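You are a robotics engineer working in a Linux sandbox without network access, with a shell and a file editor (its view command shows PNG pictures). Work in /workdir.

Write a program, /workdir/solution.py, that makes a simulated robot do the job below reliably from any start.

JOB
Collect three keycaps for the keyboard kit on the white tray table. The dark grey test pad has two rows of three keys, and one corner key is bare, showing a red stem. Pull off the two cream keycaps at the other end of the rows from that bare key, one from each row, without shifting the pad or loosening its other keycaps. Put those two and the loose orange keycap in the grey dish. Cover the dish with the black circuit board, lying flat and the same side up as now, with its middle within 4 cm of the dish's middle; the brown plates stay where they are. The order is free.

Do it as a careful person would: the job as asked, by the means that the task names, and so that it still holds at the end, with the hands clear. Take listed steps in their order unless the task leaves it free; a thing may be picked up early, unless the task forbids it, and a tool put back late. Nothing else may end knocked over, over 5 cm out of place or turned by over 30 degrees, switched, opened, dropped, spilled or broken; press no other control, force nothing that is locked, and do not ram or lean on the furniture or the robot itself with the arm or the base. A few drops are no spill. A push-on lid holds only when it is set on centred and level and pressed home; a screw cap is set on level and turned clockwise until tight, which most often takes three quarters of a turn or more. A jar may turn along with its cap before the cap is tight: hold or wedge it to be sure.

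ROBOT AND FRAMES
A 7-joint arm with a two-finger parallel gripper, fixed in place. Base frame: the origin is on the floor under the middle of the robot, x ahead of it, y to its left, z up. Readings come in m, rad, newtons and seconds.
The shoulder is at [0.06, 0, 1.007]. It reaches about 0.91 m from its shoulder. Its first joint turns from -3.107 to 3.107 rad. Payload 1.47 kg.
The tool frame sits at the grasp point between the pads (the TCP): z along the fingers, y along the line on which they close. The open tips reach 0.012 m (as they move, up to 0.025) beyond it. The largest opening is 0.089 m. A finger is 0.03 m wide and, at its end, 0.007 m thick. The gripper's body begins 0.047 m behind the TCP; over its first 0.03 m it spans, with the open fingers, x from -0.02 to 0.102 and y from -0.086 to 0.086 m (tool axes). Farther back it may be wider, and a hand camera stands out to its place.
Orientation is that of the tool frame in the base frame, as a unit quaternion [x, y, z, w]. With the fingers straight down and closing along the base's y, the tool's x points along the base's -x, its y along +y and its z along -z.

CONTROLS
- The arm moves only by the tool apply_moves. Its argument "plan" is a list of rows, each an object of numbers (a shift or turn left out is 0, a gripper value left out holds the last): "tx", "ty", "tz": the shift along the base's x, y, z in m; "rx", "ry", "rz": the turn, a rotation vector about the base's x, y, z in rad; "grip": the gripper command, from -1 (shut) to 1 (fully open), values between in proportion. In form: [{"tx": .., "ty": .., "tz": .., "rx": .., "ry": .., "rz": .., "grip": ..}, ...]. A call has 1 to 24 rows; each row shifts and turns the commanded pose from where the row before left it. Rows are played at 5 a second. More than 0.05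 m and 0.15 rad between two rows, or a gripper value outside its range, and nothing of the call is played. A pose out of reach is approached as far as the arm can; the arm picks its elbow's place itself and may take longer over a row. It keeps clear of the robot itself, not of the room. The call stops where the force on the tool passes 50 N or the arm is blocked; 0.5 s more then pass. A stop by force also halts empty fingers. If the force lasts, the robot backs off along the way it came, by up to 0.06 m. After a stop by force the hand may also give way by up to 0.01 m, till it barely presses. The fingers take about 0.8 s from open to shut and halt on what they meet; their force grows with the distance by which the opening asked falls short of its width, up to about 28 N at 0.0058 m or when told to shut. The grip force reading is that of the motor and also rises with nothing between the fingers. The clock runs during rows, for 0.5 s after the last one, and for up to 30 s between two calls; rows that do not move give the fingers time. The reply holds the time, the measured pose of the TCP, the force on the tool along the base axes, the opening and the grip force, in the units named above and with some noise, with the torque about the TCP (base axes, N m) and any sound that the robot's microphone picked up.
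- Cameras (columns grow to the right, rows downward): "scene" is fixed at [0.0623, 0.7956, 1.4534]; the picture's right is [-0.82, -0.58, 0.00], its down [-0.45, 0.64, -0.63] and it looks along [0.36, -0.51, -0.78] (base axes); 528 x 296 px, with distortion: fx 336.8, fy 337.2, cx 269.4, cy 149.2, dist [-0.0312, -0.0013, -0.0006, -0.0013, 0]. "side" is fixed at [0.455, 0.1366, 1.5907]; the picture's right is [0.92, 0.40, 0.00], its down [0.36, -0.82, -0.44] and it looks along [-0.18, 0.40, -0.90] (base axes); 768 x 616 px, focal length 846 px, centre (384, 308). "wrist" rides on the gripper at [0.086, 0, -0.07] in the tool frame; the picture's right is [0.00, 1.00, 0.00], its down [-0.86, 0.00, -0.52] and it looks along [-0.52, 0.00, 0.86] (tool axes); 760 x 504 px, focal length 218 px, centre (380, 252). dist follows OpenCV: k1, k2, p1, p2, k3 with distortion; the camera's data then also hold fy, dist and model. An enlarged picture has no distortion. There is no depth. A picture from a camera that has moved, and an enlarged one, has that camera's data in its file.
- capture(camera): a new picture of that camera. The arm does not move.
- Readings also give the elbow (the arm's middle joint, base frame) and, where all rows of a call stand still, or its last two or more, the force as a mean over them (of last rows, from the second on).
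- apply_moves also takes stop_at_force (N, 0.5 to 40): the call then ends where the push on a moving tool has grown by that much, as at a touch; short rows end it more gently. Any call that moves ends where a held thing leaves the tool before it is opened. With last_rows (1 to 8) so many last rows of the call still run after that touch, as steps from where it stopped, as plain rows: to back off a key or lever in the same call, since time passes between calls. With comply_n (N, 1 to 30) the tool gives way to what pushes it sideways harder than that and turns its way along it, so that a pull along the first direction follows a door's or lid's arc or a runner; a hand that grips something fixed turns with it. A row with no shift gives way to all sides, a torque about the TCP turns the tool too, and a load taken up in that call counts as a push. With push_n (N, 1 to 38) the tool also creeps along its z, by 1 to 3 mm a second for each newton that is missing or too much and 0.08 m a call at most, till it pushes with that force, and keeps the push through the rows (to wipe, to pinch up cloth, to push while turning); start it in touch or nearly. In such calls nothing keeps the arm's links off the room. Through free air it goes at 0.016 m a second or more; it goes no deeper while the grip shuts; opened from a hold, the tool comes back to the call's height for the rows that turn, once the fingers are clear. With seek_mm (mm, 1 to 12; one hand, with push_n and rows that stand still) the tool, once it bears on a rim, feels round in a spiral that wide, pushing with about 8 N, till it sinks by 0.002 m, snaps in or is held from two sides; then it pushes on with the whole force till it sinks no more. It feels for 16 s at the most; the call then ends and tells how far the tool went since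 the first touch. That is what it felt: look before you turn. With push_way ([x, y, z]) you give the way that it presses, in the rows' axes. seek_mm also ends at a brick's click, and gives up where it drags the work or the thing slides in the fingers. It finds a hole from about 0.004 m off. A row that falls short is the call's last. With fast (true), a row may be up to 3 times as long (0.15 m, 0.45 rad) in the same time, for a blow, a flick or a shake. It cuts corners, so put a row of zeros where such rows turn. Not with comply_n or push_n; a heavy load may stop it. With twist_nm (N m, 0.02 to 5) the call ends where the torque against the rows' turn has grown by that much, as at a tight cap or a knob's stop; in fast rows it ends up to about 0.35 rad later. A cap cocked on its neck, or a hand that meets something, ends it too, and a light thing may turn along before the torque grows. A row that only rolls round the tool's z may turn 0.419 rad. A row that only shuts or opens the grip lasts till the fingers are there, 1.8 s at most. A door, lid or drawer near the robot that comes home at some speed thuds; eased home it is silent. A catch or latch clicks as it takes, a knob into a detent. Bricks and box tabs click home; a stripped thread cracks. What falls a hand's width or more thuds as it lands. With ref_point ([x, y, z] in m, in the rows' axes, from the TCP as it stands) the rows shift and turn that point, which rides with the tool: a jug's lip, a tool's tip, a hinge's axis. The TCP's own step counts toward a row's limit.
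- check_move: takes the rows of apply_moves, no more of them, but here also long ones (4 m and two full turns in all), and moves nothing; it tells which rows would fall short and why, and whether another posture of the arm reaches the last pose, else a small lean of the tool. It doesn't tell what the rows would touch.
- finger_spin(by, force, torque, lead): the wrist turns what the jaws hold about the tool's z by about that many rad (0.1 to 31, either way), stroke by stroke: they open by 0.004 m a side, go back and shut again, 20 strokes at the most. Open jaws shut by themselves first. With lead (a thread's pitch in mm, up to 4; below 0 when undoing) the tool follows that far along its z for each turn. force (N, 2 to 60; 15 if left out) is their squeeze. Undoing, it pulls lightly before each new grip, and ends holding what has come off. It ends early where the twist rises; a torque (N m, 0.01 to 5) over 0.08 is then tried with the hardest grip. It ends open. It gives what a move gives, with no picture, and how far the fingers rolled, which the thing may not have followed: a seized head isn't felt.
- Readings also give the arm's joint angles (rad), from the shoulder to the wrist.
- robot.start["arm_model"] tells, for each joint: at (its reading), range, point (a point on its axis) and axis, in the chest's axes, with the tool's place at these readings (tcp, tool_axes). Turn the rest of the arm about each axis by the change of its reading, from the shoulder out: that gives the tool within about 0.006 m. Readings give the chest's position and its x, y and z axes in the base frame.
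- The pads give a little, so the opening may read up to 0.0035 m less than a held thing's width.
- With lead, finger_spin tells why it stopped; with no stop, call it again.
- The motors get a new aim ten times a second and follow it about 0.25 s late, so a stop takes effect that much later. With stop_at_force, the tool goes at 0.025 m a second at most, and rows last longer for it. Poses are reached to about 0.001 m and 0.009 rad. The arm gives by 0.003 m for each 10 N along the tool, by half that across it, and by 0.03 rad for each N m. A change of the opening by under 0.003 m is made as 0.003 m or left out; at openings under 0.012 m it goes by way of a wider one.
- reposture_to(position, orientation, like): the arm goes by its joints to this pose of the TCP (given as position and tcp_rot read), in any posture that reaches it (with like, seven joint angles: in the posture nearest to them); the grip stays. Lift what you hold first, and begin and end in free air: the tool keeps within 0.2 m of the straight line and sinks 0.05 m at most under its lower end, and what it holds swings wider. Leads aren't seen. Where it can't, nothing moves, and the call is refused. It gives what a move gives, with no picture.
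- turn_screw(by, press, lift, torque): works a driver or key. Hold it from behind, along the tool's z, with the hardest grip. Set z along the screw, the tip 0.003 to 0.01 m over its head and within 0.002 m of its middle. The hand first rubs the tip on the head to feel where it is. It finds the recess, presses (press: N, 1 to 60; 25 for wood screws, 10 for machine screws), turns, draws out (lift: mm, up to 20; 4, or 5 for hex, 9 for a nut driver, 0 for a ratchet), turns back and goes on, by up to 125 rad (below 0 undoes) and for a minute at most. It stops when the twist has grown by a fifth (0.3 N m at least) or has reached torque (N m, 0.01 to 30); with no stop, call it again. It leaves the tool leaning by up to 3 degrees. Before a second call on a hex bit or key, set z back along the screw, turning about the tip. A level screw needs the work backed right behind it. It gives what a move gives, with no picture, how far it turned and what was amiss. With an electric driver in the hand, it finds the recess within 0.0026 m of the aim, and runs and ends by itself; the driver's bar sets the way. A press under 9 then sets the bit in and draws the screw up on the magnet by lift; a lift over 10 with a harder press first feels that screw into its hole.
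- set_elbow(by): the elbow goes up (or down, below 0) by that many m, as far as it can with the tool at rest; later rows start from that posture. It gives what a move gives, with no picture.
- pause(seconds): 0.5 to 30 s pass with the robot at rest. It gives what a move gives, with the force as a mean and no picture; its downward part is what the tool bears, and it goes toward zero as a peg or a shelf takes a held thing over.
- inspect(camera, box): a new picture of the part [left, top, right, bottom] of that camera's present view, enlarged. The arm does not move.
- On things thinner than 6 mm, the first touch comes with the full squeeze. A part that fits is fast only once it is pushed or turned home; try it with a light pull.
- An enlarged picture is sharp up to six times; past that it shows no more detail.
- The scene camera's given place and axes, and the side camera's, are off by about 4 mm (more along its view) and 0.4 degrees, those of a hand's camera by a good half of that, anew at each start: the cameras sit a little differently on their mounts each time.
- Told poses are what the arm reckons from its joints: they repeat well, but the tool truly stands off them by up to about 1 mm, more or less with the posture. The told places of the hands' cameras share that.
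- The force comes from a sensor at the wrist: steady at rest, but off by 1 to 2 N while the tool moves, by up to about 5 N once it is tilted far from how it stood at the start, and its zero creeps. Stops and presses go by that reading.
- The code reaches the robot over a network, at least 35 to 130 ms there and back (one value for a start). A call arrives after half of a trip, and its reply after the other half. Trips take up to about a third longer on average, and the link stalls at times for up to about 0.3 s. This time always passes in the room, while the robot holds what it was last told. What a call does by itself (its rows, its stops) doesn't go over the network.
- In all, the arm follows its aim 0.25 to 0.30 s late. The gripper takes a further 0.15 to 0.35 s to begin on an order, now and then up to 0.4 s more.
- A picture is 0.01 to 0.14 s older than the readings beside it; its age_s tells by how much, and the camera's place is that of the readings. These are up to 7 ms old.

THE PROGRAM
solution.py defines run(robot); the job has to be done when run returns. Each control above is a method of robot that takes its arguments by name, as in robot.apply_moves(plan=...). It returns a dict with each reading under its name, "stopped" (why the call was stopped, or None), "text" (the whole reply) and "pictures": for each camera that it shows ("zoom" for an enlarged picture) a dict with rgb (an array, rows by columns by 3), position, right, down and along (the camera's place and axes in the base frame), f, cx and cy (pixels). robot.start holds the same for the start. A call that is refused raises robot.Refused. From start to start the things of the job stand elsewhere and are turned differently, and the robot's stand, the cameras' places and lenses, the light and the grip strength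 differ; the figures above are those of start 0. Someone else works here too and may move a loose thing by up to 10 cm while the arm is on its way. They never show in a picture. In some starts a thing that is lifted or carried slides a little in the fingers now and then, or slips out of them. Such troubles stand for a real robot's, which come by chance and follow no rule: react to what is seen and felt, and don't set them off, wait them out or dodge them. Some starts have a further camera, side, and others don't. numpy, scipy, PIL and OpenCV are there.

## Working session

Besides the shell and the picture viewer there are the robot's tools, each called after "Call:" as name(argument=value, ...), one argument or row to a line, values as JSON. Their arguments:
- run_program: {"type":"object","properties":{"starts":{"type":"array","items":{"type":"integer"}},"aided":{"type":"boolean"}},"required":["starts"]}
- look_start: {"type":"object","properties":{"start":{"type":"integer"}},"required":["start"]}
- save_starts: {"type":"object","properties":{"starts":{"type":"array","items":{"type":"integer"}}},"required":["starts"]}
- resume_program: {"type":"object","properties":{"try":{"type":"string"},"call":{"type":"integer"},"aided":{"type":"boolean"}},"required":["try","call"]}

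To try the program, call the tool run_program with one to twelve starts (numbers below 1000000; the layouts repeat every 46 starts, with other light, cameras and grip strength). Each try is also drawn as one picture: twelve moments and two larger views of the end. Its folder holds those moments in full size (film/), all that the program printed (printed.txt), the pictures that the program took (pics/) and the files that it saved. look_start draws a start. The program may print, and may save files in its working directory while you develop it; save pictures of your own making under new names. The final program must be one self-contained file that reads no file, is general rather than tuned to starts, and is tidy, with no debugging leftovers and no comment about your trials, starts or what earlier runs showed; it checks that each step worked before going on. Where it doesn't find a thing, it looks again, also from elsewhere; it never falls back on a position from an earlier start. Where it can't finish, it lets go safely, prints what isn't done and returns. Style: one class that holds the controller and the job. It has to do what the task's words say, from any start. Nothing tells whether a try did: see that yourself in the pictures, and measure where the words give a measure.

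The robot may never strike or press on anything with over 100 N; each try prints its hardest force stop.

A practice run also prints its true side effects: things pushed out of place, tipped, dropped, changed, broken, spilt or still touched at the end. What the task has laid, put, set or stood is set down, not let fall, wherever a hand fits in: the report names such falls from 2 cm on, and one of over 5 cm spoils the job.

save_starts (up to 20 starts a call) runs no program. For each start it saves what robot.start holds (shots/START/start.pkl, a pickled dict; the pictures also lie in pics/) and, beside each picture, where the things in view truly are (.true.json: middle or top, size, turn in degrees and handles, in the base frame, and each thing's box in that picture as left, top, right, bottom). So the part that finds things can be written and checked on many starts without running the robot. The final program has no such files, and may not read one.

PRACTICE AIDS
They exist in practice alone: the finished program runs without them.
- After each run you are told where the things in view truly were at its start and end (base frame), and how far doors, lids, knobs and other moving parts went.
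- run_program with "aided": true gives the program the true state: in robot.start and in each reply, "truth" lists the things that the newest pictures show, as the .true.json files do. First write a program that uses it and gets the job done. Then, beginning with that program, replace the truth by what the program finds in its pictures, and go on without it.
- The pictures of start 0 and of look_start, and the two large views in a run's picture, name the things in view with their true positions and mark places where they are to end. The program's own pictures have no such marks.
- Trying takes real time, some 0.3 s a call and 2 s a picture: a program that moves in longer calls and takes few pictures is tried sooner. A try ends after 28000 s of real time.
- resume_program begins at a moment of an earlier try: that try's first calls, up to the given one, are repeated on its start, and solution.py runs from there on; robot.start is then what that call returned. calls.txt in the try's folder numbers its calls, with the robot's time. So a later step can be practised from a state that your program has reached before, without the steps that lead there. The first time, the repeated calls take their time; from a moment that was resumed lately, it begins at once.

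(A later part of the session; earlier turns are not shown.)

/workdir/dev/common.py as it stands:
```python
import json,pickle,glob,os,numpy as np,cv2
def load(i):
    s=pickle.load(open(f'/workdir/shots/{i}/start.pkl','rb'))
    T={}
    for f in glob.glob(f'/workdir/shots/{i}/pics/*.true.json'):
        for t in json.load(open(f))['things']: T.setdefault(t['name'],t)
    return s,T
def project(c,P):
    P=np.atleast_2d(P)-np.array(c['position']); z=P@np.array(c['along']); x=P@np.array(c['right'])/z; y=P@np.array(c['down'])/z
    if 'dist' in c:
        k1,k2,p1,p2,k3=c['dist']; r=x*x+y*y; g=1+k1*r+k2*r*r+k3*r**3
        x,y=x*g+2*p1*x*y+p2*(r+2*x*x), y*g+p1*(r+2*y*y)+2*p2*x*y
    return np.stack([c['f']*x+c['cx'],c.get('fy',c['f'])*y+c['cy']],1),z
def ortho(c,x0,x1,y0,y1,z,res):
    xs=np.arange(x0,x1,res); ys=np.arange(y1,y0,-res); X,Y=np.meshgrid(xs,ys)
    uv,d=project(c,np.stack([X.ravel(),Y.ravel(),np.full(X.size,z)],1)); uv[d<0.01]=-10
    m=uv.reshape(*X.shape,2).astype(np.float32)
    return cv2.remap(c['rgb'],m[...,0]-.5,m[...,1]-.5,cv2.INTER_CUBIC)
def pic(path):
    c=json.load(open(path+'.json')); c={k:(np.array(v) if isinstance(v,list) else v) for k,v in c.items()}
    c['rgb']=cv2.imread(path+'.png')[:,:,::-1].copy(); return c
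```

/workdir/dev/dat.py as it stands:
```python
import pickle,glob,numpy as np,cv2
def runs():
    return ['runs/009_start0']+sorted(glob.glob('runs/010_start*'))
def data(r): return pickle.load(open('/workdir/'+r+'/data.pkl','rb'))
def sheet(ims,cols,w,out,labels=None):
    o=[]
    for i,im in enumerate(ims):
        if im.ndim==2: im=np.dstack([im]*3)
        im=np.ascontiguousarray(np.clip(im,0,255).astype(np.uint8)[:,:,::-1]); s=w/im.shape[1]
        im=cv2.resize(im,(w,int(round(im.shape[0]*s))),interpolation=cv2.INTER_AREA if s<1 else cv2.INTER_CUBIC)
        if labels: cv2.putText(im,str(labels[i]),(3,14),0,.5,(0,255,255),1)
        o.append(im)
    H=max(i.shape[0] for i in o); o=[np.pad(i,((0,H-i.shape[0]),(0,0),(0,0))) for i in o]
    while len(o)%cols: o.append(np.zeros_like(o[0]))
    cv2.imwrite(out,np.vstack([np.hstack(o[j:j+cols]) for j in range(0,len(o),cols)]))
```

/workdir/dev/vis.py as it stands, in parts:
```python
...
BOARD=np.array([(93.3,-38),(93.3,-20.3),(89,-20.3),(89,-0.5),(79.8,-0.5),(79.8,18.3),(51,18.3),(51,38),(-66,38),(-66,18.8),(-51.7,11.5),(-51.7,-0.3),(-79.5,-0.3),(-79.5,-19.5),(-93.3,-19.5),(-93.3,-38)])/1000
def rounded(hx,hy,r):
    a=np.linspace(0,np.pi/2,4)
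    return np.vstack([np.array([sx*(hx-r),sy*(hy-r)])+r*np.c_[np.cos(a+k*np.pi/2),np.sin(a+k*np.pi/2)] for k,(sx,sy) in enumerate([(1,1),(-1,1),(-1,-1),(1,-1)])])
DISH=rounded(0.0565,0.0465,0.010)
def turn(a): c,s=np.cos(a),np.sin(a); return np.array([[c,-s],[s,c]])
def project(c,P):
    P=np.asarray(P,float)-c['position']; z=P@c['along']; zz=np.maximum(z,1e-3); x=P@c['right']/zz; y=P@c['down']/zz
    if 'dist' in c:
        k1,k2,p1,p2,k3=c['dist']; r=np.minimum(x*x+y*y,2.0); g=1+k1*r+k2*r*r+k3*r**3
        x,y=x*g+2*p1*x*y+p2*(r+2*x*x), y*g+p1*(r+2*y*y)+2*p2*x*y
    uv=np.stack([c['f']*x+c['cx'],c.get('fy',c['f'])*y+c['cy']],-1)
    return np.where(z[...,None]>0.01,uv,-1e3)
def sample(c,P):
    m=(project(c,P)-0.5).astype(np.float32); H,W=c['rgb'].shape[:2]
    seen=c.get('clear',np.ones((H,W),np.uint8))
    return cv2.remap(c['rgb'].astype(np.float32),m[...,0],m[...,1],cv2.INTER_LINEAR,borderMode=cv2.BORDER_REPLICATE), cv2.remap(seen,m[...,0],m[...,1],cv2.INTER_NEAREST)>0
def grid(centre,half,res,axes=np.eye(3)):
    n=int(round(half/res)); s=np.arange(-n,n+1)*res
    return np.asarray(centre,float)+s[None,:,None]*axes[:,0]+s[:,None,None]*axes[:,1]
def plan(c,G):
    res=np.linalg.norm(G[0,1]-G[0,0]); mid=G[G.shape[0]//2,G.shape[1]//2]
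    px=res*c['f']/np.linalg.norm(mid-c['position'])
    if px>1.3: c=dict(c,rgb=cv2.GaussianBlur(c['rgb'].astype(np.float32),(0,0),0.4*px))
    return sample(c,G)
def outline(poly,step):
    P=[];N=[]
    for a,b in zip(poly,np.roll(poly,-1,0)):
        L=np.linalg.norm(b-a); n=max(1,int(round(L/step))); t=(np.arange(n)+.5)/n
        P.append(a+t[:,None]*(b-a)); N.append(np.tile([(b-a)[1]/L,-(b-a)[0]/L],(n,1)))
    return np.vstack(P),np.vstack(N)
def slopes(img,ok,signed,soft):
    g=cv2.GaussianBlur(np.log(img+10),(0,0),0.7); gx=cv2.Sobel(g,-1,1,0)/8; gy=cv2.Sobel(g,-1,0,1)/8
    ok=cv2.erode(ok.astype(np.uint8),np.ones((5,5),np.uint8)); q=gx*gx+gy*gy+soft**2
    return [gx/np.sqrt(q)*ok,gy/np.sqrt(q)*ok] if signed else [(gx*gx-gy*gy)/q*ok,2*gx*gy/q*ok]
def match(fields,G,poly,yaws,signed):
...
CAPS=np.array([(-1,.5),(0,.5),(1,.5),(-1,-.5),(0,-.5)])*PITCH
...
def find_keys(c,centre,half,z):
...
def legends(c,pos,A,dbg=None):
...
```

View /workdir/dev/m.png

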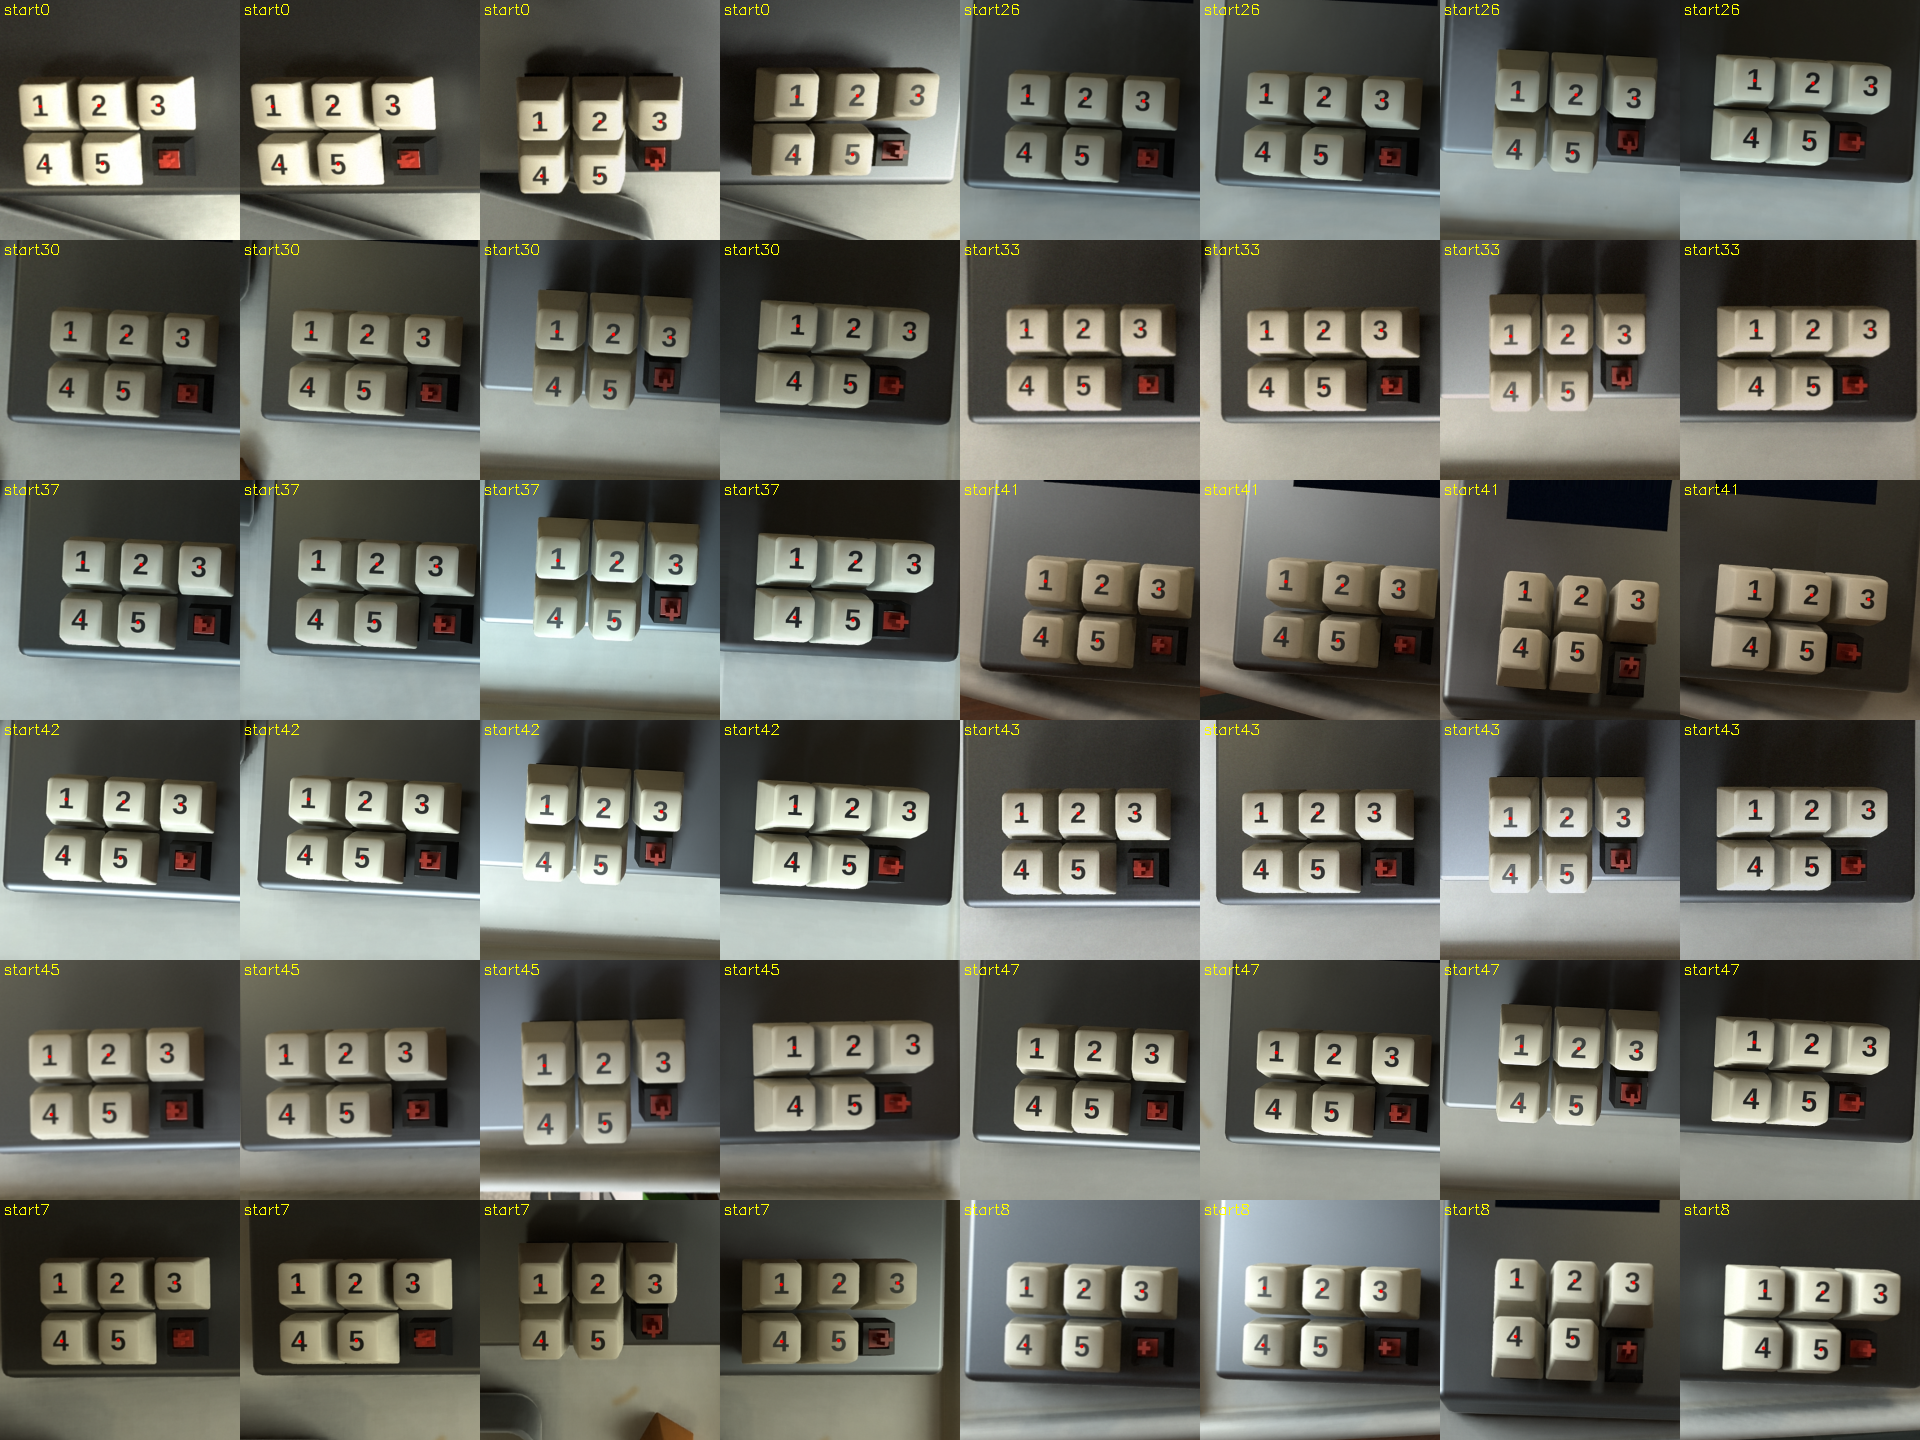

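```bash
cd /workdir; cat >> dev/vis.py <<'E'
def corrected(c,fix):
    A=np.array([c['right'],c['down'],c['along']]).T; B=A@Rot.from_rotvec(fix[3:]).as_matrix()
    return dict(c,position=np.array(c['position'])+A@fix[:3],right=B[:,0],down=B[:,1],along=B[:,2])
def onto(c,uv,pos,A):
    d=(uv[...,:1]-c['cx'])/c['f']*c['right']+(uv[...,1:]-c['cy'])/c['f']*c['down']+c['along']
    return ((c['position']+d*(((pos-c['position'])@A[:,2])/(d@A[:,2]))[...,None]-pos)@A)[...,:2]
def assign(f,pos,A):
    q=((f-pos)@A)[:,:2]; best=None
    for s in (q[:,None]-CAPS[None]).reshape(-1,2):
        D=np.linalg.norm(q[:,None]-CAPS[None]-s,axis=2); e=np.minimum(D.min(0),0.005).sum()+0.1*np.linalg.norm(s)
        if best is None or e<best[0]: best=(e,D.argmin(0),D.min(0).max())
    return f[best[1]] if best[2]<0.005 else None
E
python3 - <<'E'
import sys,time; sys.path.insert(0,'dev')
from dat import *
from vis import *
np.set_printoptions(suppress=True,precision=2,linewidth=200)
offs=[]; res={}
for r in runs():
    d=data(r); T=d['keys1']['truth']; b=T['black circuit board']['centre']
    k=np.mean([T['keycap '+n]['centre'] for n in ('one','two','three','two','four','five','five','five')],0)
    K=np.array([T['keycap '+n]['centre'] for n in ('one','two','three','four','five')]); ky=T['six-key test pad']['yaw']
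    sc,p,a,red=find_keys(d['survey1'],np.add(b,[.1,0,0]),0.3,0.769); A=np.eye(3); A[:2,:2]=turn(a)
    V=[d['keys%d'%v] for v in range(4)]; UV=[project(c,assign(legends(c,p,A),p,A)) for c in V]
    for use in ([0,1,2,3],):
        def f(x):
            pos=p+x[6:9]; B=Rot.from_rotvec(x[9:12]).as_matrix()@A; off=x[12:].reshape(5,2)
            return np.r_[np.concatenate([(onto(corrected(V[i],x[:6]),UV[i],pos,B)-CAPS-off).ravel() for i in use])/0.00015,x[:3]/0.002,x[3:6]/0.004,x[12:]/0.0005]
        s=least_squares(f,np.zeros(22),x_scale=0.001); x=s.x; pos=p+x[6:9]; B=Rot.from_rotvec(x[9:12]).as_matrix()@A
        E=(pos+np.c_[CAPS,np.full(5,-0.0045)]@B.T-K).mean(0)
        print(r[9:].ljust(8),'rms %.2f'%(0.15*np.sqrt(np.mean(s.fun[:10*len(use)]**2))),'cam',x[:3]*1000,np.degrees(x[3:6]),'err(pad axes)',E@B*1000,'yaw %.1f/%d'%(np.degrees(np.arctan2(B[1,0],B[0,0])),ky),'tilt',np.degrees(B[2,:2]),T['six-key test pad']['tilt'])
        offs.append(x[12:].reshape(5,2)*1000); res[r]=x[:6]
print(np.mean(offs,0),np.std(offs,0))
pickle.dump(res,open('dev/fix.pkl','wb'))
E
```

```text
start0   rms 0.10 cam [-1.3  -1.28 -0.41] [-0.02 -0.08 -0.  ] err(pad axes) [0.77 0.62 3.73] yaw -77.6/-78 tilt [0.08 6.92] 7
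start26  rms 0.05 cam [-2.04  0.06  0.1 ] [ 0.02 -0.15 -0.04] err(pad axes) [ 0.87 -0.67  1.47] yaw 0.0/0 tilt [ 0.17 -0.05] 0
start30  rms 0.05 cam [-0.61 -1.48 -0.97] [-0.01 -0.17 -0.1 ] err(pad axes) [ 0.51 -0.67 -1.6 ] yaw -0.1/0 tilt [-0.13 -0.06] 0
start33  rms 0.10 cam [-0.86 -1.02 -1.1 ] [0.01 0.3  0.19] err(pad axes) [-0.19  0.41  0.09] yaw 0.3/0 tilt [ 0.15 -0.13] 0
start37  rms 0.05 cam [-0.11  2.1   1.73] [-0.28 -0.08 -0.03] err(pad axes) [-1.58  0.78  4.21] yaw 0.5/0 tilt [-0.07 -0.14] 0
start41  rms 0.02 cam [1.59 0.91 0.57] [-0.06  0.07  0.01] err(pad axes) [-0.3   0.27 -1.26] yaw 100.8/101 tilt [-0.    0.03] 0
start42  rms 0.12 cam [ 1.5  -1.61 -0.19] [ 0.22 -0.1  -0.13] err(pad axes) [-0.28 -0.7  -2.6 ] yaw 0.3/0 tilt [ 0.14 -0.02] 0
start43  rms 0.08 cam [-0.28 -1.64 -0.92] [ 0.08 -0.08 -0.01] err(pad axes) [-0.24  1.08 -0.32] yaw 0.2/0 tilt [-0.02  0.09] 0
start45  rms 0.04 cam [-1.   -0.77 -0.26] [ 0.18 -0.09 -0.02] err(pad axes) [-0.34 -0.54  4.2 ] yaw 1.3/1 tilt [-0.11 -0.11] 0
start47  rms 0.08 cam [-3.73  0.78  0.65] [0.1  0.75 0.53] err(pad axes) [ 0.5  -0.19 -0.28] yaw 0.2/0 tilt [ 0.27 -0.03] 0
start7   rms 0.13 cam [-0.18  0.69  0.45] [-0.01  0.05 -0.  ] err(pad axes) [-0.76  0.77  0.38] yaw -89.5/-90 tilt [0.23 1.47] 1
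start8   rms 0.06 cam [ 0.42 -1.2  -0.78] [ 0.1  -0.   -0.02] err(pad axes) [-0.49 -0.22  1.99] yaw 85.3/85 tilt [-0.01 -0.18] 0
[[-0.07 -0.17]
 [-0.04 -0.05]
 [ 0.16 -0.03]
 [ 0.11  0.09]
 [-0.15  0.16]] [[0.09 0.04]
 [0.03 0.04]
 [0.14 0.05]
 [0.1  0.07]
 [0.02 0.07]]
```

```bash
cd /workdir; cat runs/006_start2/solution.py | sed -n '/^def run/,$p'; cut -c1-230 runs/006_start2/printed.txt | head -90
```

```text
def run(robot):
    d=D(robot)
    d.go(w=0.042,hold=2); d.say()
    d.go(d.p-[0,0,0.008],stop_at_force=3,step=0.0005); d.say('touch')
    d.up(robot.pause(seconds=0.5)); d.say('rest'); print('  tip z',d.last['position'][2]-ext(d.last['gripper_width']))
    d.sync(); tr(d,*KEYS)
    d.go(w=0.034,hold=2); d.say('grip'); tr(d,*KEYS)
    d.go(w=0.030,hold=2); d.say('grip'); tr(d,*KEYS)
    d.up(robot.inspect(camera='wrist',box=[290,220,470,340]))
    R0=d.R; loc=np.array([0.014,0,ext(0.037)]); F=d.p+R0.apply(loc)
    for a in np.radians(np.arange(2,22,2)):
        R=Rot.from_rotvec([0,-a,0])*R0
        d.go(F+[0.007*np.sin(a),0,0]-R.apply(loc),R,hold=2); d.say('lever %.0f'%np.degrees(a)); tr(d,*KEYS)
        if round(np.degrees(a))%4==0: d.up(robot.inspect(camera='wrist',box=[290,220,470,340]))
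    d.go(d.p+[0,0,0.005],hold=2); d.say('up'); tr(d,*KEYS)
    d.go(d.p+[0,0,0.02],hold=2); d.say('up'); tr(d,*KEYS)
    d.up(robot.inspect(camera='wrist',box=[290,220,470,340]))
 t 41.0 p [0.4944, 0.4249, 0.7821] F [0.0, 0.1, 0.1] M [0.0, 0.0, 0.0] w 0.042 gf 0.2 stop None {'mean force': [-0.06, 0.02, -0.04]}
touch t 43.5 p [0.4944, 0.4249, 0.7803] F [-0.2, -0.3, 0.8] M [0.0, -0.01, 0.0] w 0.042 gf 0.1 stop stopped in row 9: the force on the tool changed by as much as was asked; the commanded pose now lies on the row's line, as far alo
rest t 44.6 p [0.4944, 0.425, 0.7803] F [-0.3, 0.0, 0.4] M [-0.03, -0.02, 0.0] w 0.042 gf 0.1 stop None {'mean force': [-0.27, -0.09, 0.5]}
  tip z 0.7566640523987215
      cap four [0.501, 0.415, 0.765] 0.0 0 | ycap one [0.501, 0.434, 0.765] 0.0 0 | test pad [0.52, 0.45, 0.751] 0.0 0 | ycap two [0.52, 0.434, 0.765] 0.0 0 | cap five [0.52, 0.415, 0.765] 0.0 0
grip t 46.4 p [0.4944, 0.4254, 0.7808] F [-0.2, 1.2, 1.1] M [0.02, -0.04, 0.02] w 0.0367 gf 7.3 stop None {'mean force': [-0.18, 0.65, 0.8]}
      cap four [0.501, 0.415, 0.765] 0.0 0 | ycap one [0.501, 0.434, 0.765] 0.0 0 | test pad [0.52, 0.45, 0.751] 0.0 0 | cap five [0.52, 0.415, 0.765] 0.0 0 | ycap two [0.52, 0.434, 0.765] 0.0 0
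grip t 48.4 p [0.4944, 0.4254, 0.7808] F [-0.8, 0.3, 2.7] M [-0.03, -0.02, 0.0] w 0.0367 gf 15.3 stop None {'mean force': [-0.68, 0.56, 2.46]}
      cap four [0.501, 0.416, 0.765] 0.0 0 | ycap one [0.501, 0.434, 0.765] 0.0 0 | test pad [0.52, 0.45, 0.751] 0.0 0 | ycap two [0.52, 0.434, 0.765] 0.0 0 | cap five [0.52, 0.415, 0.765] 0.0 0
lever 2 t 49.9 p [0.494, 0.4254, 0.7813] F [0.6, 0.7, 0.6] M [-0.03, 0.15, -0.03] w 0.0365 gf 15.0 stop None {'mean force': [0.09, 0.22, 1.0]}
      cap four [0.501, 0.416, 0.766] 0.0 2 | ycap one [0.501, 0.434, 0.766] 0.0 2 | test pad [0.52, 0.45, 0.752] 0.0 0 | ycap two [0.52, 0.434, 0.766] 0.0 0 | cap five [0.52, 0.415, 0.766] 0.0 0
lever 4 t 51.2 p [0.4935, 0.4252, 0.7818] F [0.9, 0.0, 1.7] M [0.01, 0.16, 0.01] w 0.0365 gf 14.7 stop None {'mean force': [0.27, 0.18, 1.61]}
      cap four [0.501, 0.415, 0.767] 0.0 3 | ycap one [0.501, 0.434, 0.767] 0.0 5 | test pad [0.52, 0.45, 0.751] 0.0 0 | cap five [0.52, 0.415, 0.765] 0.0 0 | ycap two [0.52, 0.434, 0.765] 0.0 0
lever 6 t 52.7 p [0.4924, 0.4255, 0.7822] F [-0.6, 0.7, 1.9] M [0.12, 0.27, 0.0] w 0.0365 gf 14.4 stop None {'mean force': [-0.3, 0.19, 1.8]}
      cap four [0.5, 0.416, 0.768] 0.0 5 | ycap one [0.5, 0.435, 0.768] 0.0 6 | test pad [0.52, 0.451, 0.752] 0.0 1 | cap five [0.52, 0.416, 0.766] 0.0 1 | ycap two [0.52, 0.435, 0.766] 0.0 1
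lever 8 t 54.1 p [0.4918, 0.4254, 0.7828] F [-1.5, -0.3, 2.3] M [0.13, 0.19, 0.0] w 0.0365 gf 14.9 stop None {'mean force': [-1.44, 0.01, 2.47]}
      cap four [0.5, 0.416, 0.769] 0.0 7 | ycap one [0.5, 0.434, 0.768] 0.0 7 | test pad [0.52, 0.45, 0.753] 0.0 3 | cap five [0.52, 0.415, 0.768] 0.0 3 | ycap two [0.52, 0.434, 0.768] 0.0 3
lever 10 t 55.6 p [0.4914, 0.4251, 0.783] F [0.6, 1.8, 1.4] M [-0.04, 0.12, -0.04] w 0.0367 gf 14.9 stop None {'mean force': [0.29, 1.04, 1.82]}
      cap four [0.501, 0.415, 0.769] 0.0 8 | ycap one [0.501, 0.434, 0.769] 0.0 7 | test pad [0.521, 0.45, 0.753] 0.0 2 | cap five [0.52, 0.415, 0.767] 0.0 2 | ycap two [0.52, 0.434, 0.767] 0.0 2
lever 12 t 57.0 p [0.4905, 0.425, 0.7837] F [-0.4, 0.7, 2.7] M [-0.02, 0.17, -0.02] w 0.0367 gf 14.9 stop None {'mean force': [-0.57, 0.52, 2.63]}
      cap four [0.5, 0.415, 0.77] 0.0 9 | ycap one [0.5, 0.434, 0.769] 0.0 8 | test pad [0.52, 0.45, 0.753] 0.0 3 | cap five [0.52, 0.415, 0.767] 0.0 3 | ycap two [0.52, 0.434, 0.767] 0.0 3
lever 14 t 58.3 p [0.4902, 0.425, 0.7837] F [-0.2, -0.1, 3.1] M [0.14, 0.1, 0.03] w 0.0372 gf 15.9 stop stopped in row 3: the held thing left the tool; the commanded pose is now the measured one {'mean force': [0.02, -0.31, 3.12]}
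      cap four [0.501, 0.416, 0.769] 0.0 16 | ycap one [0.501, 0.434, 0.769] 0.0 13 | test pad [0.521, 0.45, 0.751] -1.0 0 | cap five [0.52, 0.415, 0.765] -1.0 0 | ycap two [0.52, 0.434, 0.765] -1.0 0
lever 16 t 59.4 p [0.4892, 0.4249, 0.7841] F [-0.5, -0.3, 2.9] M [0.03, 0.07, -0.02] w 0.0348 gf 9.8 stop stopped in row 3: the held thing left the tool; the commanded pose is now the measured one {'mean force': [-0.5, -0.07, 2.4]
      cap four [0.502, 0.417, 0.769] 0.0 24 | ycap one [0.501, 0.433, 0.769] 0.0 17 | test pad [0.521, 0.449, 0.751] 0.0 0 | ycap two [0.521, 0.433, 0.765] 0.0 0 | cap five [0.521, 0.414, 0.765] 0.0 0
lever 18 t 61.4 p [0.4885, 0.4252, 0.7845] F [0.2, 0.1, 2.3] M [-0.1, 0.05, -0.02] w 0.0348 gf 16.8 stop None {'mean force': [0.05, -0.2, 2.48]}
      cap four [0.502, 0.417, 0.769] 0.0 26 | ycap one [0.501, 0.433, 0.77] 0.0 18 | test pad [0.521, 0.449, 0.751] 0.0 0 | ycap two [0.521, 0.433, 0.765] 0.0 0 | cap five [0.521, 0.414, 0.765] 0.0 0
lever 20 t 62.5 p [0.4877, 0.4252, 0.7847] F [0.4, -0.1, 3.2] M [-0.03, 0.04, -0.01] w 0.0348 gf 12.0 stop stopped in row 3: the held thing left the tool; the commanded pose is now the measured one {'mean force': [0.49, -0.08, 3.2
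      cap four [0.501, 0.418, 0.77] 0.0 27 | ycap one [0.501, 0.433, 0.77] 0.0 20 | test pad [0.521, 0.449, 0.751] 0.0 0 | ycap two [0.521, 0.433, 0.765] 0.0 0 | cap five [0.521, 0.414, 0.765] 0.0 0
up t 64.6 p [0.4872, 0.4248, 0.7897] F [0.1, 0.2, 0.0] M [-0.03, 0.01, -0.01] w 0.0348 gf 11.6 stop None {'mean force': [0.05, 0.17, -0.12]}
      cap four [0.501, 0.417, 0.775] 0.0 27 | ycap one [0.5, 0.433, 0.775] 0.0 20 | test pad [0.521, 0.449, 0.751] 0.0 0 |  key one [0.502, 0.433, 0.762] None None | key four [0.502, 0.414, 0.762] None None | ycap two [0.521, 0.43
up t 66.0 p [0.4874, 0.425, 0.8097] F [0.4, 0.3, -0.3] M [-0.04, 0.04, -0.02] w 0.0348 gf 11.0 stop None {'mean force': [0.25, 0.21, 0.07]}
      cap four [0.501, 0.417, 0.795] 0.0 27 | ycap one [0.5, 0.433, 0.795] 0.0 20 | test pad [0.521, 0.449, 0.751] 0.0 0 |  key one [0.502, 0.433, 0.762] None None | key four [0.502, 0.414, 0.762] None None | ycap two [0.521, 0.43
```

```bash
cd /workdir; python3 - <<'E'
import sys,time; sys.path.insert(0,'dev')
from dat import *
from vis import *
from common import load
names={}
for i in range(46):
    s,T=load(i)
    for k,v in T.items():
        if 'tray' in k or 'table' in k: names.setdefault(k,v)
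print(names)
fix=pickle.load(open('dev/fix.pkl','rb'))
ims=[];L=[]
for r in ['runs/010_start41','runs/010_start8','runs/009_start0','runs/010_start45']:
    d=data(r); c=corrected(d['survey0'],fix[r]); b=c['truth']['black circuit board']['centre']
    G=grid([b[0]+0.1,b[1]+0.08,0.755],0.32,0.001); img,ok=plan(c,G); img=np.ascontiguousarray(img)
    for k in range(0,641,50): cv2.line(img,(k,0),(k,6),(255,0,0)); cv2.line(img,(0,k),(6,k),(255,0,0))
    ims.append(img[::-1]); L.append(r[9:]+str(b))
sheet(ims,2,641,'dev/m.png',L)
ims=[];L=[]
for r in runs():
    d=data(r); c=corrected(d['orange1'],fix[r]); o=c['truth']['orange keycap']
    G=grid([*o['centre'][:2],0.740],0.035,0.0002); img,ok=plan(c,G); ims.append(img[::-1]*ok[::-1,:,None]); L.append(r[9:]+' %s'%o['yaw'])
sheet(ims,6,320,'dev/m2.png',L)
E
```

```text
{}
```

View /workdir/dev/m.png

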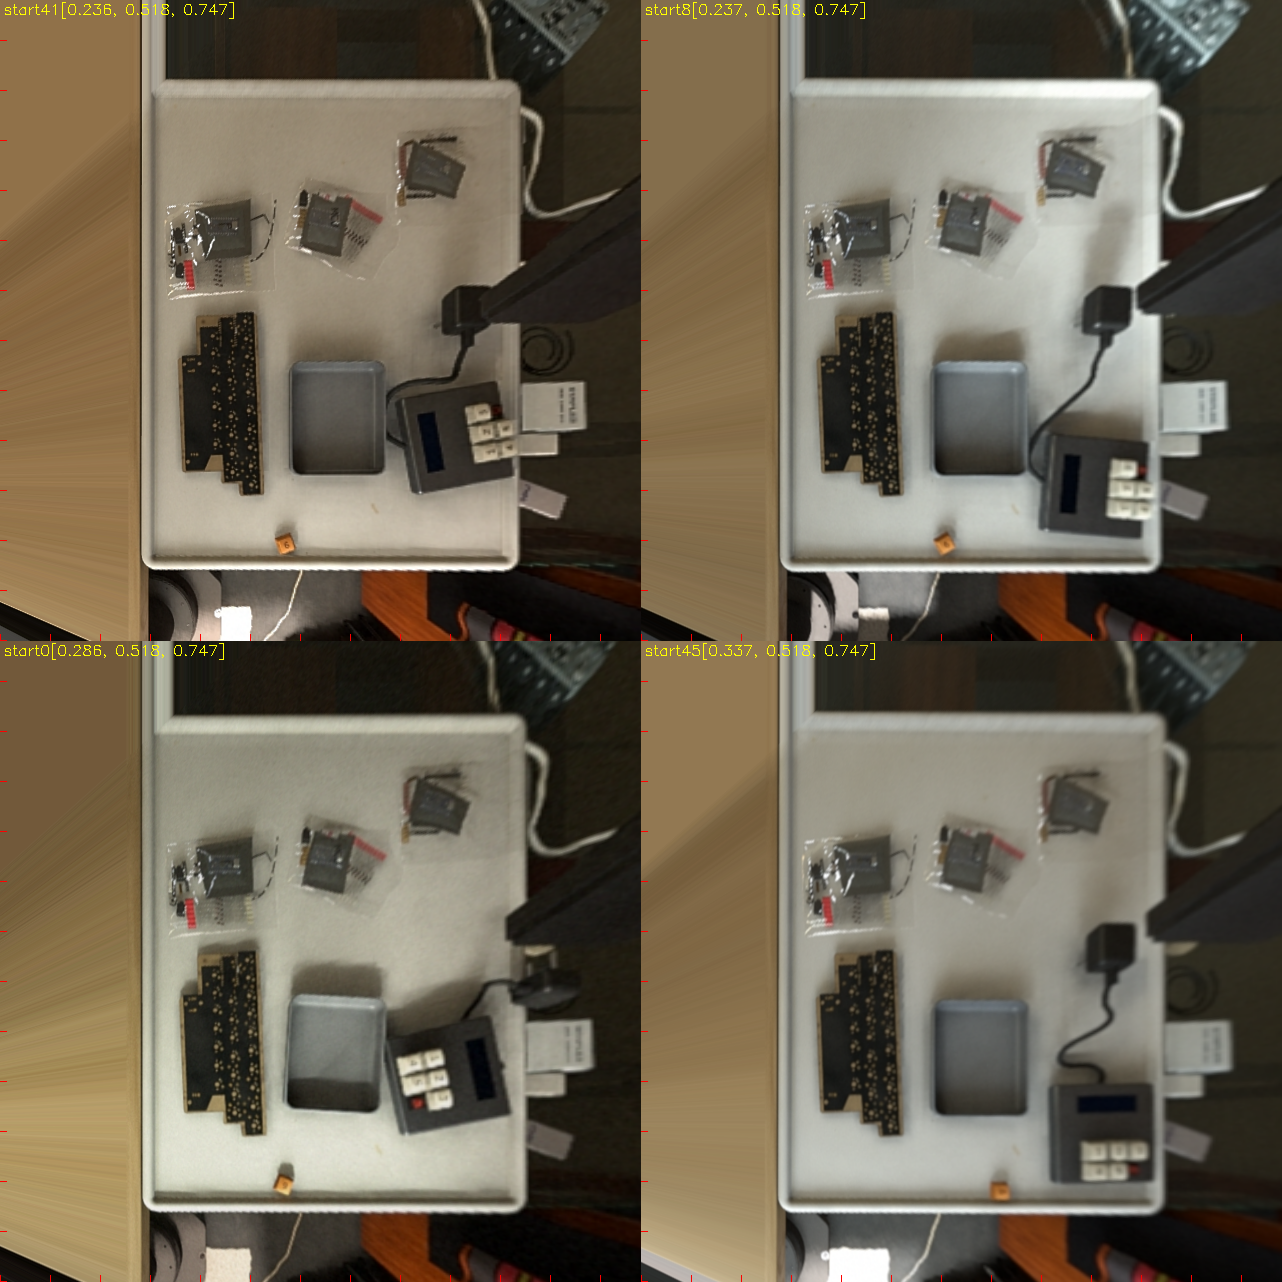

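View /workdir/dev/m2.png

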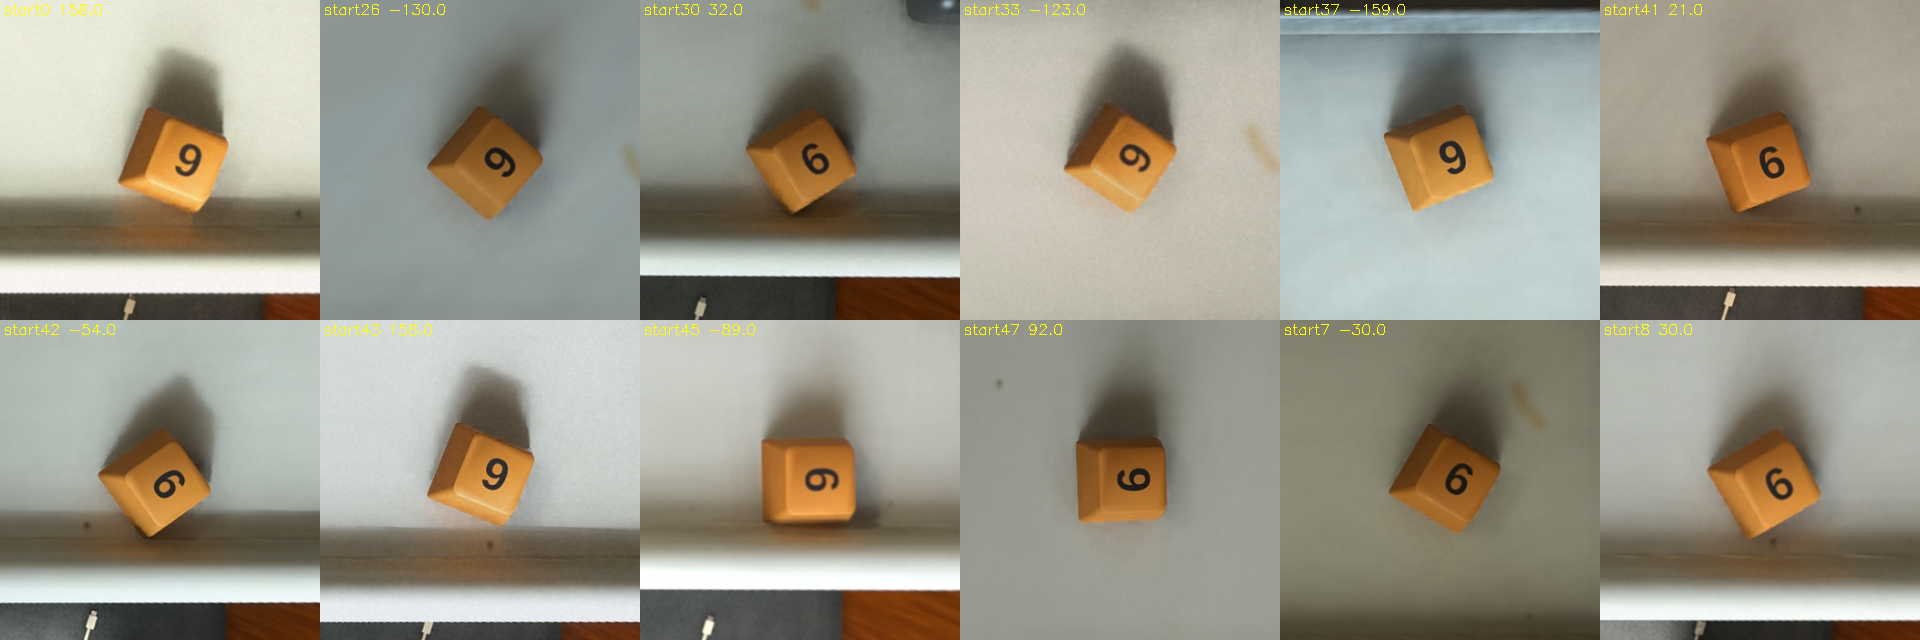

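```bash
cd /workdir; cat >> dev/vis.py <<'E'
from scipy.ndimage import gaussian_filter1d
from scipy.optimize import minimize
TRAY=rounded(0.190,0.245,0.012)
def yawed(a): return Rot.from_rotvec([0,0,a]).as_matrix()
def fit_board(c,pos,A,tilt=False,dbg=None):
    P,N=outline(BOARD,0.003); P3=np.c_[P,0*P[:,0]]; N3=np.c_[N,0*P[:,0]]
    px=np.linalg.norm(pos-c['position'])/c['f']
    for reach in (0.008,0.004,0.002,0.0015):
        reach=max(reach,2.5*px); s=np.linspace(-reach,reach,41)
        low=np.where(((c['position']-pos)@A-P3)[:,:2].__mul__(N).sum(1)>0,-0.0016,0)
        Q=pos+(P3[:,None]+s[None,:,None]*N3[:,None]+low[:,None,None]*[0,0,1])@A.T
        img,ok=sample(c,Q); v=img[...,0]+10
        g=gaussian_filter1d(v**-0.3*-1,max(1,0.7*px/(s[1]-s[0])),axis=1,order=1)
        g0=gaussian_filter1d(v,max(1,0.7*px/(s[1]-s[0])),axis=1,order=1)
        j=np.argmax((g*np.exp(-0.5*(s/reach)**2))[:,2:-2],1)+2; i=np.arange(len(P))
        k=np.clip(j[:,None]+np.arange(-3,4),0,40); w=np.clip(g0[i[:,None],k],1e-6,None)**2; e=(w*s[k]).sum(1)/w.sum(1)
        good=ok.all(1)&(v[i,np.minimum(j+8,40)]>1.25*v[i,np.maximum(j-8,0)])
        if good.sum()<20: return pos,A,0
        E=pos+(P3+e[:,None]*N3+low[:,None]*[0,0,1])@A.T; D=(E-c['position'])[good]
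        def f(x):
            B=Rot.from_rotvec(x[3:]).as_matrix()@A; o=(c['position']-pos-x[:3])@B; d=D@B
            q=o[:2]+d[:,:2]*((low[good]-o[2])/d[:,2])[:,None]
            return np.r_[((q-P[good])*N[good]).sum(1)/max(0.0003,0.15*reach),x[3:5]/(1 if tilt else 1e-4),x[2]/0.05]
        r=least_squares(f,np.zeros(6),loss='cauchy',x_scale=[.001]*3+[.01]*3); x=r.x
        pos=pos+x[:3]; A=Rot.from_rotvec(x[3:]).as_matrix()@A
    return pos,A,(np.abs(r.fun[:-3])<2.5).sum()/max(ok.all(1).sum(),1)
def orangeness(img):
    r,g,b=np.log(img+8).transpose(2,0,1); return np.minimum(r-b,3.5*(r-g))-2*np.clip(r-g-0.85,0,None)
CAP=np.array([(x*h,y*h,z) for h,z in((.009,-.0045),(.0068,.0045)) for x,y in((1,1),(-1,1),(-1,-1),(1,-1))])
def fit_cap(c,mask,G,pos,floor):
    res=np.linalg.norm(G[0,1]-G[0,0]); out=[]
    for name,flip in (('up',0),('down',np.pi),('side',np.radians(103.7))):
        body=Rot.from_rotvec([flip,0,0]).apply(CAP); body[:,2]-=body[:,2].min()
        def cost(x):
            Q=body@yawed(x[2]/10).T+[pos[0]+x[0]/1000,pos[1]+x[1]/1000,floor]; d=Q-c['position']; q=c['position'][:2]+d[:,:2]*((G[0,0,2]-c['position'][2])/d[:,2:])
            m=np.zeros(mask.shape,np.uint8); cv2.fillConvexPoly(m,cv2.convexHull(np.round((q-G[0,0,:2])/res*16).astype(np.int32)),255,cv2.LINE_8,4); m=m/255
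            return 1-(m*mask).sum()/np.maximum(m,mask).sum()
        a=min(np.arange(0,np.pi/2 if name!='side' else 2*np.pi,0.17),key=lambda a:cost([0,0,10*a]))
        r=minimize(cost,[0,0,10*a],method='Nelder-Mead',options=dict(initial_simplex=np.array([0,0,10*a])+np.vstack([np.zeros(3),1.5*np.eye(3)]),xatol=.05,fatol=1e-3))
        out.append((1-r.fun,name,np.array(pos[:2])+r.x[:2]/1000,r.x[2]/10))
    return out
E
python3 - <<'E'
import sys,time; sys.path.insert(0,'dev')
from dat import *
from vis import *
np.set_printoptions(suppress=True,precision=1,linewidth=200)
fix=pickle.load(open('dev/fix.pkl','rb'))
for r in runs():
    d=data(r); s=r[9:].ljust(8); T=d['board0']['truth']; b=np.array(T['black circuit board']['centre'])
    for v in ('survey0','board0'):
        c=corrected(d[v],fix[r]); G=grid([b[0]+.03,b[1],0.755],0.2,0.002); img,ok=plan(c,G)
        sc,p,a=match(slopes(img[...,0],ok,True,0.12),G,BOARD,np.radians(np.arange(0,360,4)),True)
        p,A,q=fit_board(c,p,yawed(a)); p2,A2,q2=fit_board(c,p,A,True)
        s+='| %.2f q%.2f %s %.1f tilt %s '%(sc,q,(p-b)*1000,np.degrees(np.arctan2(A[1,0],A[0,0])),np.degrees(A2[2,:2]))
    print(s)
for r in runs():
    d=data(r); s=r[9:].ljust(8); T=d['board0']['truth']; b=np.array(T['black circuit board']['centre']); D=T['grey test dish']
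    for v in ('survey0','dish0','board0'):
        c=corrected(d[v],fix[r]); G=grid([b[0]+.1,b[1],0.758],0.22,0.0015); img,ok=plan(c,G); t=time.time()
        sc,p,a=match(slopes(img.mean(2),ok,False,0.02),G,DISH,np.radians(np.arange(0,180,3)),False)
        s+='| %.2f %s %3.0f '%(sc,(p-D['centre'])[:2]*1000,(np.degrees(a)-D['yaw']+90)%180-90)
    c=corrected(d['survey0'],fix[r]); G=grid([b[0],b[1],0.755],0.42,0.003); img,ok=plan(c,G)
    sc,p,a=match(slopes(img[...,2],ok,True,0.06),G,TRAY[::-1],np.radians(np.arange(0,180,2)),True)
    s+='| tray %.2f %s %3.0f %.1fs'%(sc,(p-b)[:2]*1000,np.degrees(a),time.time()-t)
    print(s)
for r in runs():
    d=data(r); s=r[9:].ljust(8); T=d['board0']['truth']; b=np.array(T['black circuit board']['centre']); O=T['orange keycap']
    c=corrected(d['survey0'],fix[r]); G=grid([b[0]+.11,b[1]+0.07,0.745],0.235,0.001); img,ok=plan(c,G); o=orangeness(img)[:,60:-60]; G=G[:,60:-60]
    S=cv2.erode(cv2.blur(o,(7,7)),np.ones((5,5))); i=np.unravel_index(np.argmax(S),S.shape); S2=S.copy(); S2[max(0,i[0]-20):i[0]+20,max(0,i[1]-20):i[1]+20]=0
    s+='%.2f next %.2f %s'%(S[i],S2.max(),(G[i]-O['centre'])[:2]*1000)
    for v in ('orange0','orange1'):
        c=corrected(d[v],fix[r]); G=grid([*np.array(O['centre'][:2])+.002,0.7445],0.025,0.00025); img,ok=plan(c,G); o=cv2.GaussianBlur(orangeness(img),(0,0),1)
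        m=(o>0.55*np.percentile(o,95)+0.1).astype(np.uint8); m=cv2.morphologyEx(m,cv2.MORPH_OPEN,np.ones((7,7))); cs=max(cv2.findContours(m,cv2.RETR_EXTERNAL,cv2.CHAIN_APPROX_SIMPLE)[0],key=cv2.contourArea); m=np.zeros_like(m); cv2.drawContours(m,[cs],0,1,-1)
        p=G[m>0].mean(0); t=time.time(); F=fit_cap(c,m.astype(float),G,p,0.740)
        s+=' | '+' '.join('%.2f'%f[0] for f in F)+' %s %3.0f'%((F[0][2]-O['centre'][:2])*1000,(np.degrees(F[0][3])-O['yaw']+45)%90-45)
    print(s,'%.1f'%(time.time()-t))
E
```

```text
start0  | 0.89 q0.98 [ 1.7 -0.6  0.5] 92.3 tilt [1.3 3.7] | 0.86 q0.94 [ 0.3 -2.8  2.5] 92.4 tilt [-1.   1.2] 
start26 | 0.90 q0.99 [-0.7 -0.9  1.3] 92.1 tilt [1.3 3.7] | 0.86 q0.96 [-0.6 -1.1  2.7] 92.1 tilt [-0.6  1.2] 
start30 | 0.87 q0.98 [ 0.3 -0.9 -3.9] 92.0 tilt [1.2 3.5] | 0.81 q0.96 [-0.2 -1.6 -1.8] 92.0 tilt [-0.8  1.5] 
start33 | 0.86 q0.98 [-1.2  0.8 -2.7] 92.4 tilt [1.7 2.1] | 0.84 q0.95 [-1.5 -0.7  0.2] 92.5 tilt [-1.1  1. ] 
start37 | 0.91 q0.99 [-3.  -2.6  3.2] 92.5 tilt [0.7 3.1] | 0.88 q0.95 [-3.7 -0.8  5.3] 92.5 tilt [-0.8  1.5] 
start41 | 0.89 q0.99 [-0.3 -1.5 -1.4] 92.2 tilt [1.2 2.9] | 0.82 q0.96 [-0.5 -1.9 -0.4] 92.2 tilt [-0.9  1.2] 
start42 | 0.89 q0.99 [-3.2 -1.7 -0.1] 92.4 tilt [1.1 3.5] | 0.82 q0.96 [-1.6 -0.7 -0.4] 92.4 tilt [-0.6  1.3] 
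start43 | 0.89 q0.98 [-1.  -0.2  0.3] 92.3 tilt [0.8 3.3] | 0.82 q0.96 [-0.7 -0.3 -0.4] 92.3 tilt [-0.5  1.2] 
start45 | 0.90 q0.97 [-2.5 -0.2  1.6] 92.1 tilt [1.5 4.5] | 0.88 q0.97 [-1.6 -0.8  4.8] 92.1 tilt [-0.8  1.3] 
start47 | 0.93 q0.99 [-2.2  1.3  3.7] 92.5 tilt [1.7 2.6] | 0.86 q0.97 [ 0.3 -0.5  2.1] 92.5 tilt [-0.8  0.5] 
start7  | 0.90 q0.99 [ 0.3 -1.  -0.6] 92.2 tilt [1.3 3.2] | 0.84 q0.99 [-0.6 -1.4  1.5] 92.3 tilt [-1.   1.2] 
start8  | 0.89 q0.98 [-2.1 -1.8 -1.2] 92.3 tilt [1.3 4.4] | 0.86 q0.95 [-1.5 -1.7  1.6] 92.3 tilt [-0.6  1.2] 
start0  | 0.90 [4.  0.5]   0 | 0.92 [2.5 0.5]   0 | 0.78 [-0.5 -1. ]   0 | tray 0.87 [114.  75.]   0 1.8s
start26 | 0.93 [2.  1.5]   0 | 0.94 [0.5 0. ]   0 | 0.68 [2. 0.]   0 | tray 0.85 [111.  75.]   0 1.6s
start30 | 0.94 [-1.  -1.5]   0 | 0.93 [-1.  -1.5]   0 | 0.71 [-5.5  6. ]   0 | tray 0.87 [111.  75.]   0 1.5s
start33 | 0.95 [0.  1.5]   0 | 0.96 [0. 0.]   0 | 0.73 [-1.5  1.5]   0 | tray 0.89 [108.  78.]   0 2.1s
start37 | 0.94 [0. 0.]   0 | 0.96 [-1.5  1.5]   0 | 0.74 [0. 0.]   0 | tray 0.88 [108.  75.]   0 2.0s
start41 | 0.86 [-0.5  0. ]   0 | 0.91 [-0.5  0. ]   0 | 0.68 [-6.5  7.5]   3 | tray 0.86 [108.  75.]   0 1.7s
start42 | 0.95 [-1.5  0. ]   0 | 0.89 [ 0.  -1.5]   0 | 0.71 [-6.  9.]   0 | tray 0.89 [105.  75.]   0 1.5s
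start43 | 0.95 [-0.5  0. ]  -1 | 0.95 [-0.5  1.5]  -1 | 0.57 [-0.5  1.5]  -1 | tray 0.90 [108.  78.]   0 1.6s
start45 | 0.93 [0.  1.5]   0 | 0.93 [0.  1.5]   0 | 0.74 [ 1.5 -1.5]   0 | tray 0.75 [111.  75.]   0 1.7s
start47 | 0.94 [0. 4.]   1 | 0.95 [-1.5  1. ]   1 | 0.51 [-135.   -18.5]   1 | tray 0.85 [108.  93.]   0 1.7s
start7  | 0.95 [1.5 0. ]   0 | 0.93 [0. 0.]   0 | 0.70 [1.5 0. ]   0 | tray 0.87 [111.  75.]   0 2.0s
start8  | 0.89 [0. 0.]   0 | 0.91 [-1.5 -1.5]   0 | 0.71 [-6.  6.]   0 | tray 0.89 [108.  75.]   0 2.2s
start0  1.09 next 0.90 [1. 3.] | 0.89 0.88 0.85 [ 2.3 -0.7]  -2 | 0.90 0.87 0.82 [ 2.5 -0.2]  -0 0.0
start26 1.14 next 0.70 [ 1. -0.] | 0.91 0.91 0.84 [ 1.  -0.7]   2 | 0.95 0.88 0.83 [ 1.  -0.7]  -0 0.0
start30 1.15 next 0.85 [-1.  0.] | 0.91 0.90 0.82 [-0.1 -1. ]   2 | 0.83 0.82 0.77 [ 0.1 -0.5]   2 0.0
start33 1.13 next 0.84 [-1.  4.] | 0.87 0.85 0.84 [-0.5  1.2]   3 | 0.89 0.83 0.83 [-0.2  0.8]  -1 0.0
start37 1.07 next 0.67 [0. 0.] | 0.92 0.87 0.88 [0.1 0.4]   2 | 0.95 0.88 0.85 [-0.7  0.5]  -0 0.0
start41 1.22 next 1.02 [-2.  2.] | 0.93 0.89 0.90 [-1.  -0.6]   1 | 0.93 0.86 0.88 [-0.8 -0.6]   1 0.0
start42 1.11 next 0.73 [-4.  4.] | 0.94 0.92 0.83 [-2.  -1.4]   2 | 0.95 0.88 0.83 [-1.6 -0.9]   1 0.0
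start43 0.98 next 0.74 [-3.  6.] | 0.88 0.84 0.86 [-0.8  1.5]  -1 | 0.88 0.81 0.84 [-0.2  1.4]  -1 0.1
start45 1.12 next 0.74 [-1.  1.] | 0.93 0.94 0.93 [ 1.  -0.9]  -1 | 0.89 0.92 0.88 [ 0.8 -1. ]  -1 0.1
start47 1.15 next 0.83 [-3.  5.] | 0.92 0.87 0.91 [-0.4  0.2]   2 | 0.94 0.88 0.89 [-0.6 -0. ]   0 0.1
start7  1.29 next 0.93 [2. 1.] | 0.93 0.89 0.87 [1.1 0.3]   0 | 0.94 0.86 0.86 [0.9 0.3]  -1 0.0
start8  1.10 next 0.60 [-2.  2.] | 0.94 0.90 0.85 [ 0.1 -1. ]   1 | 0.96 0.90 0.85 [ 0.3 -0.9]   1 0.0
```

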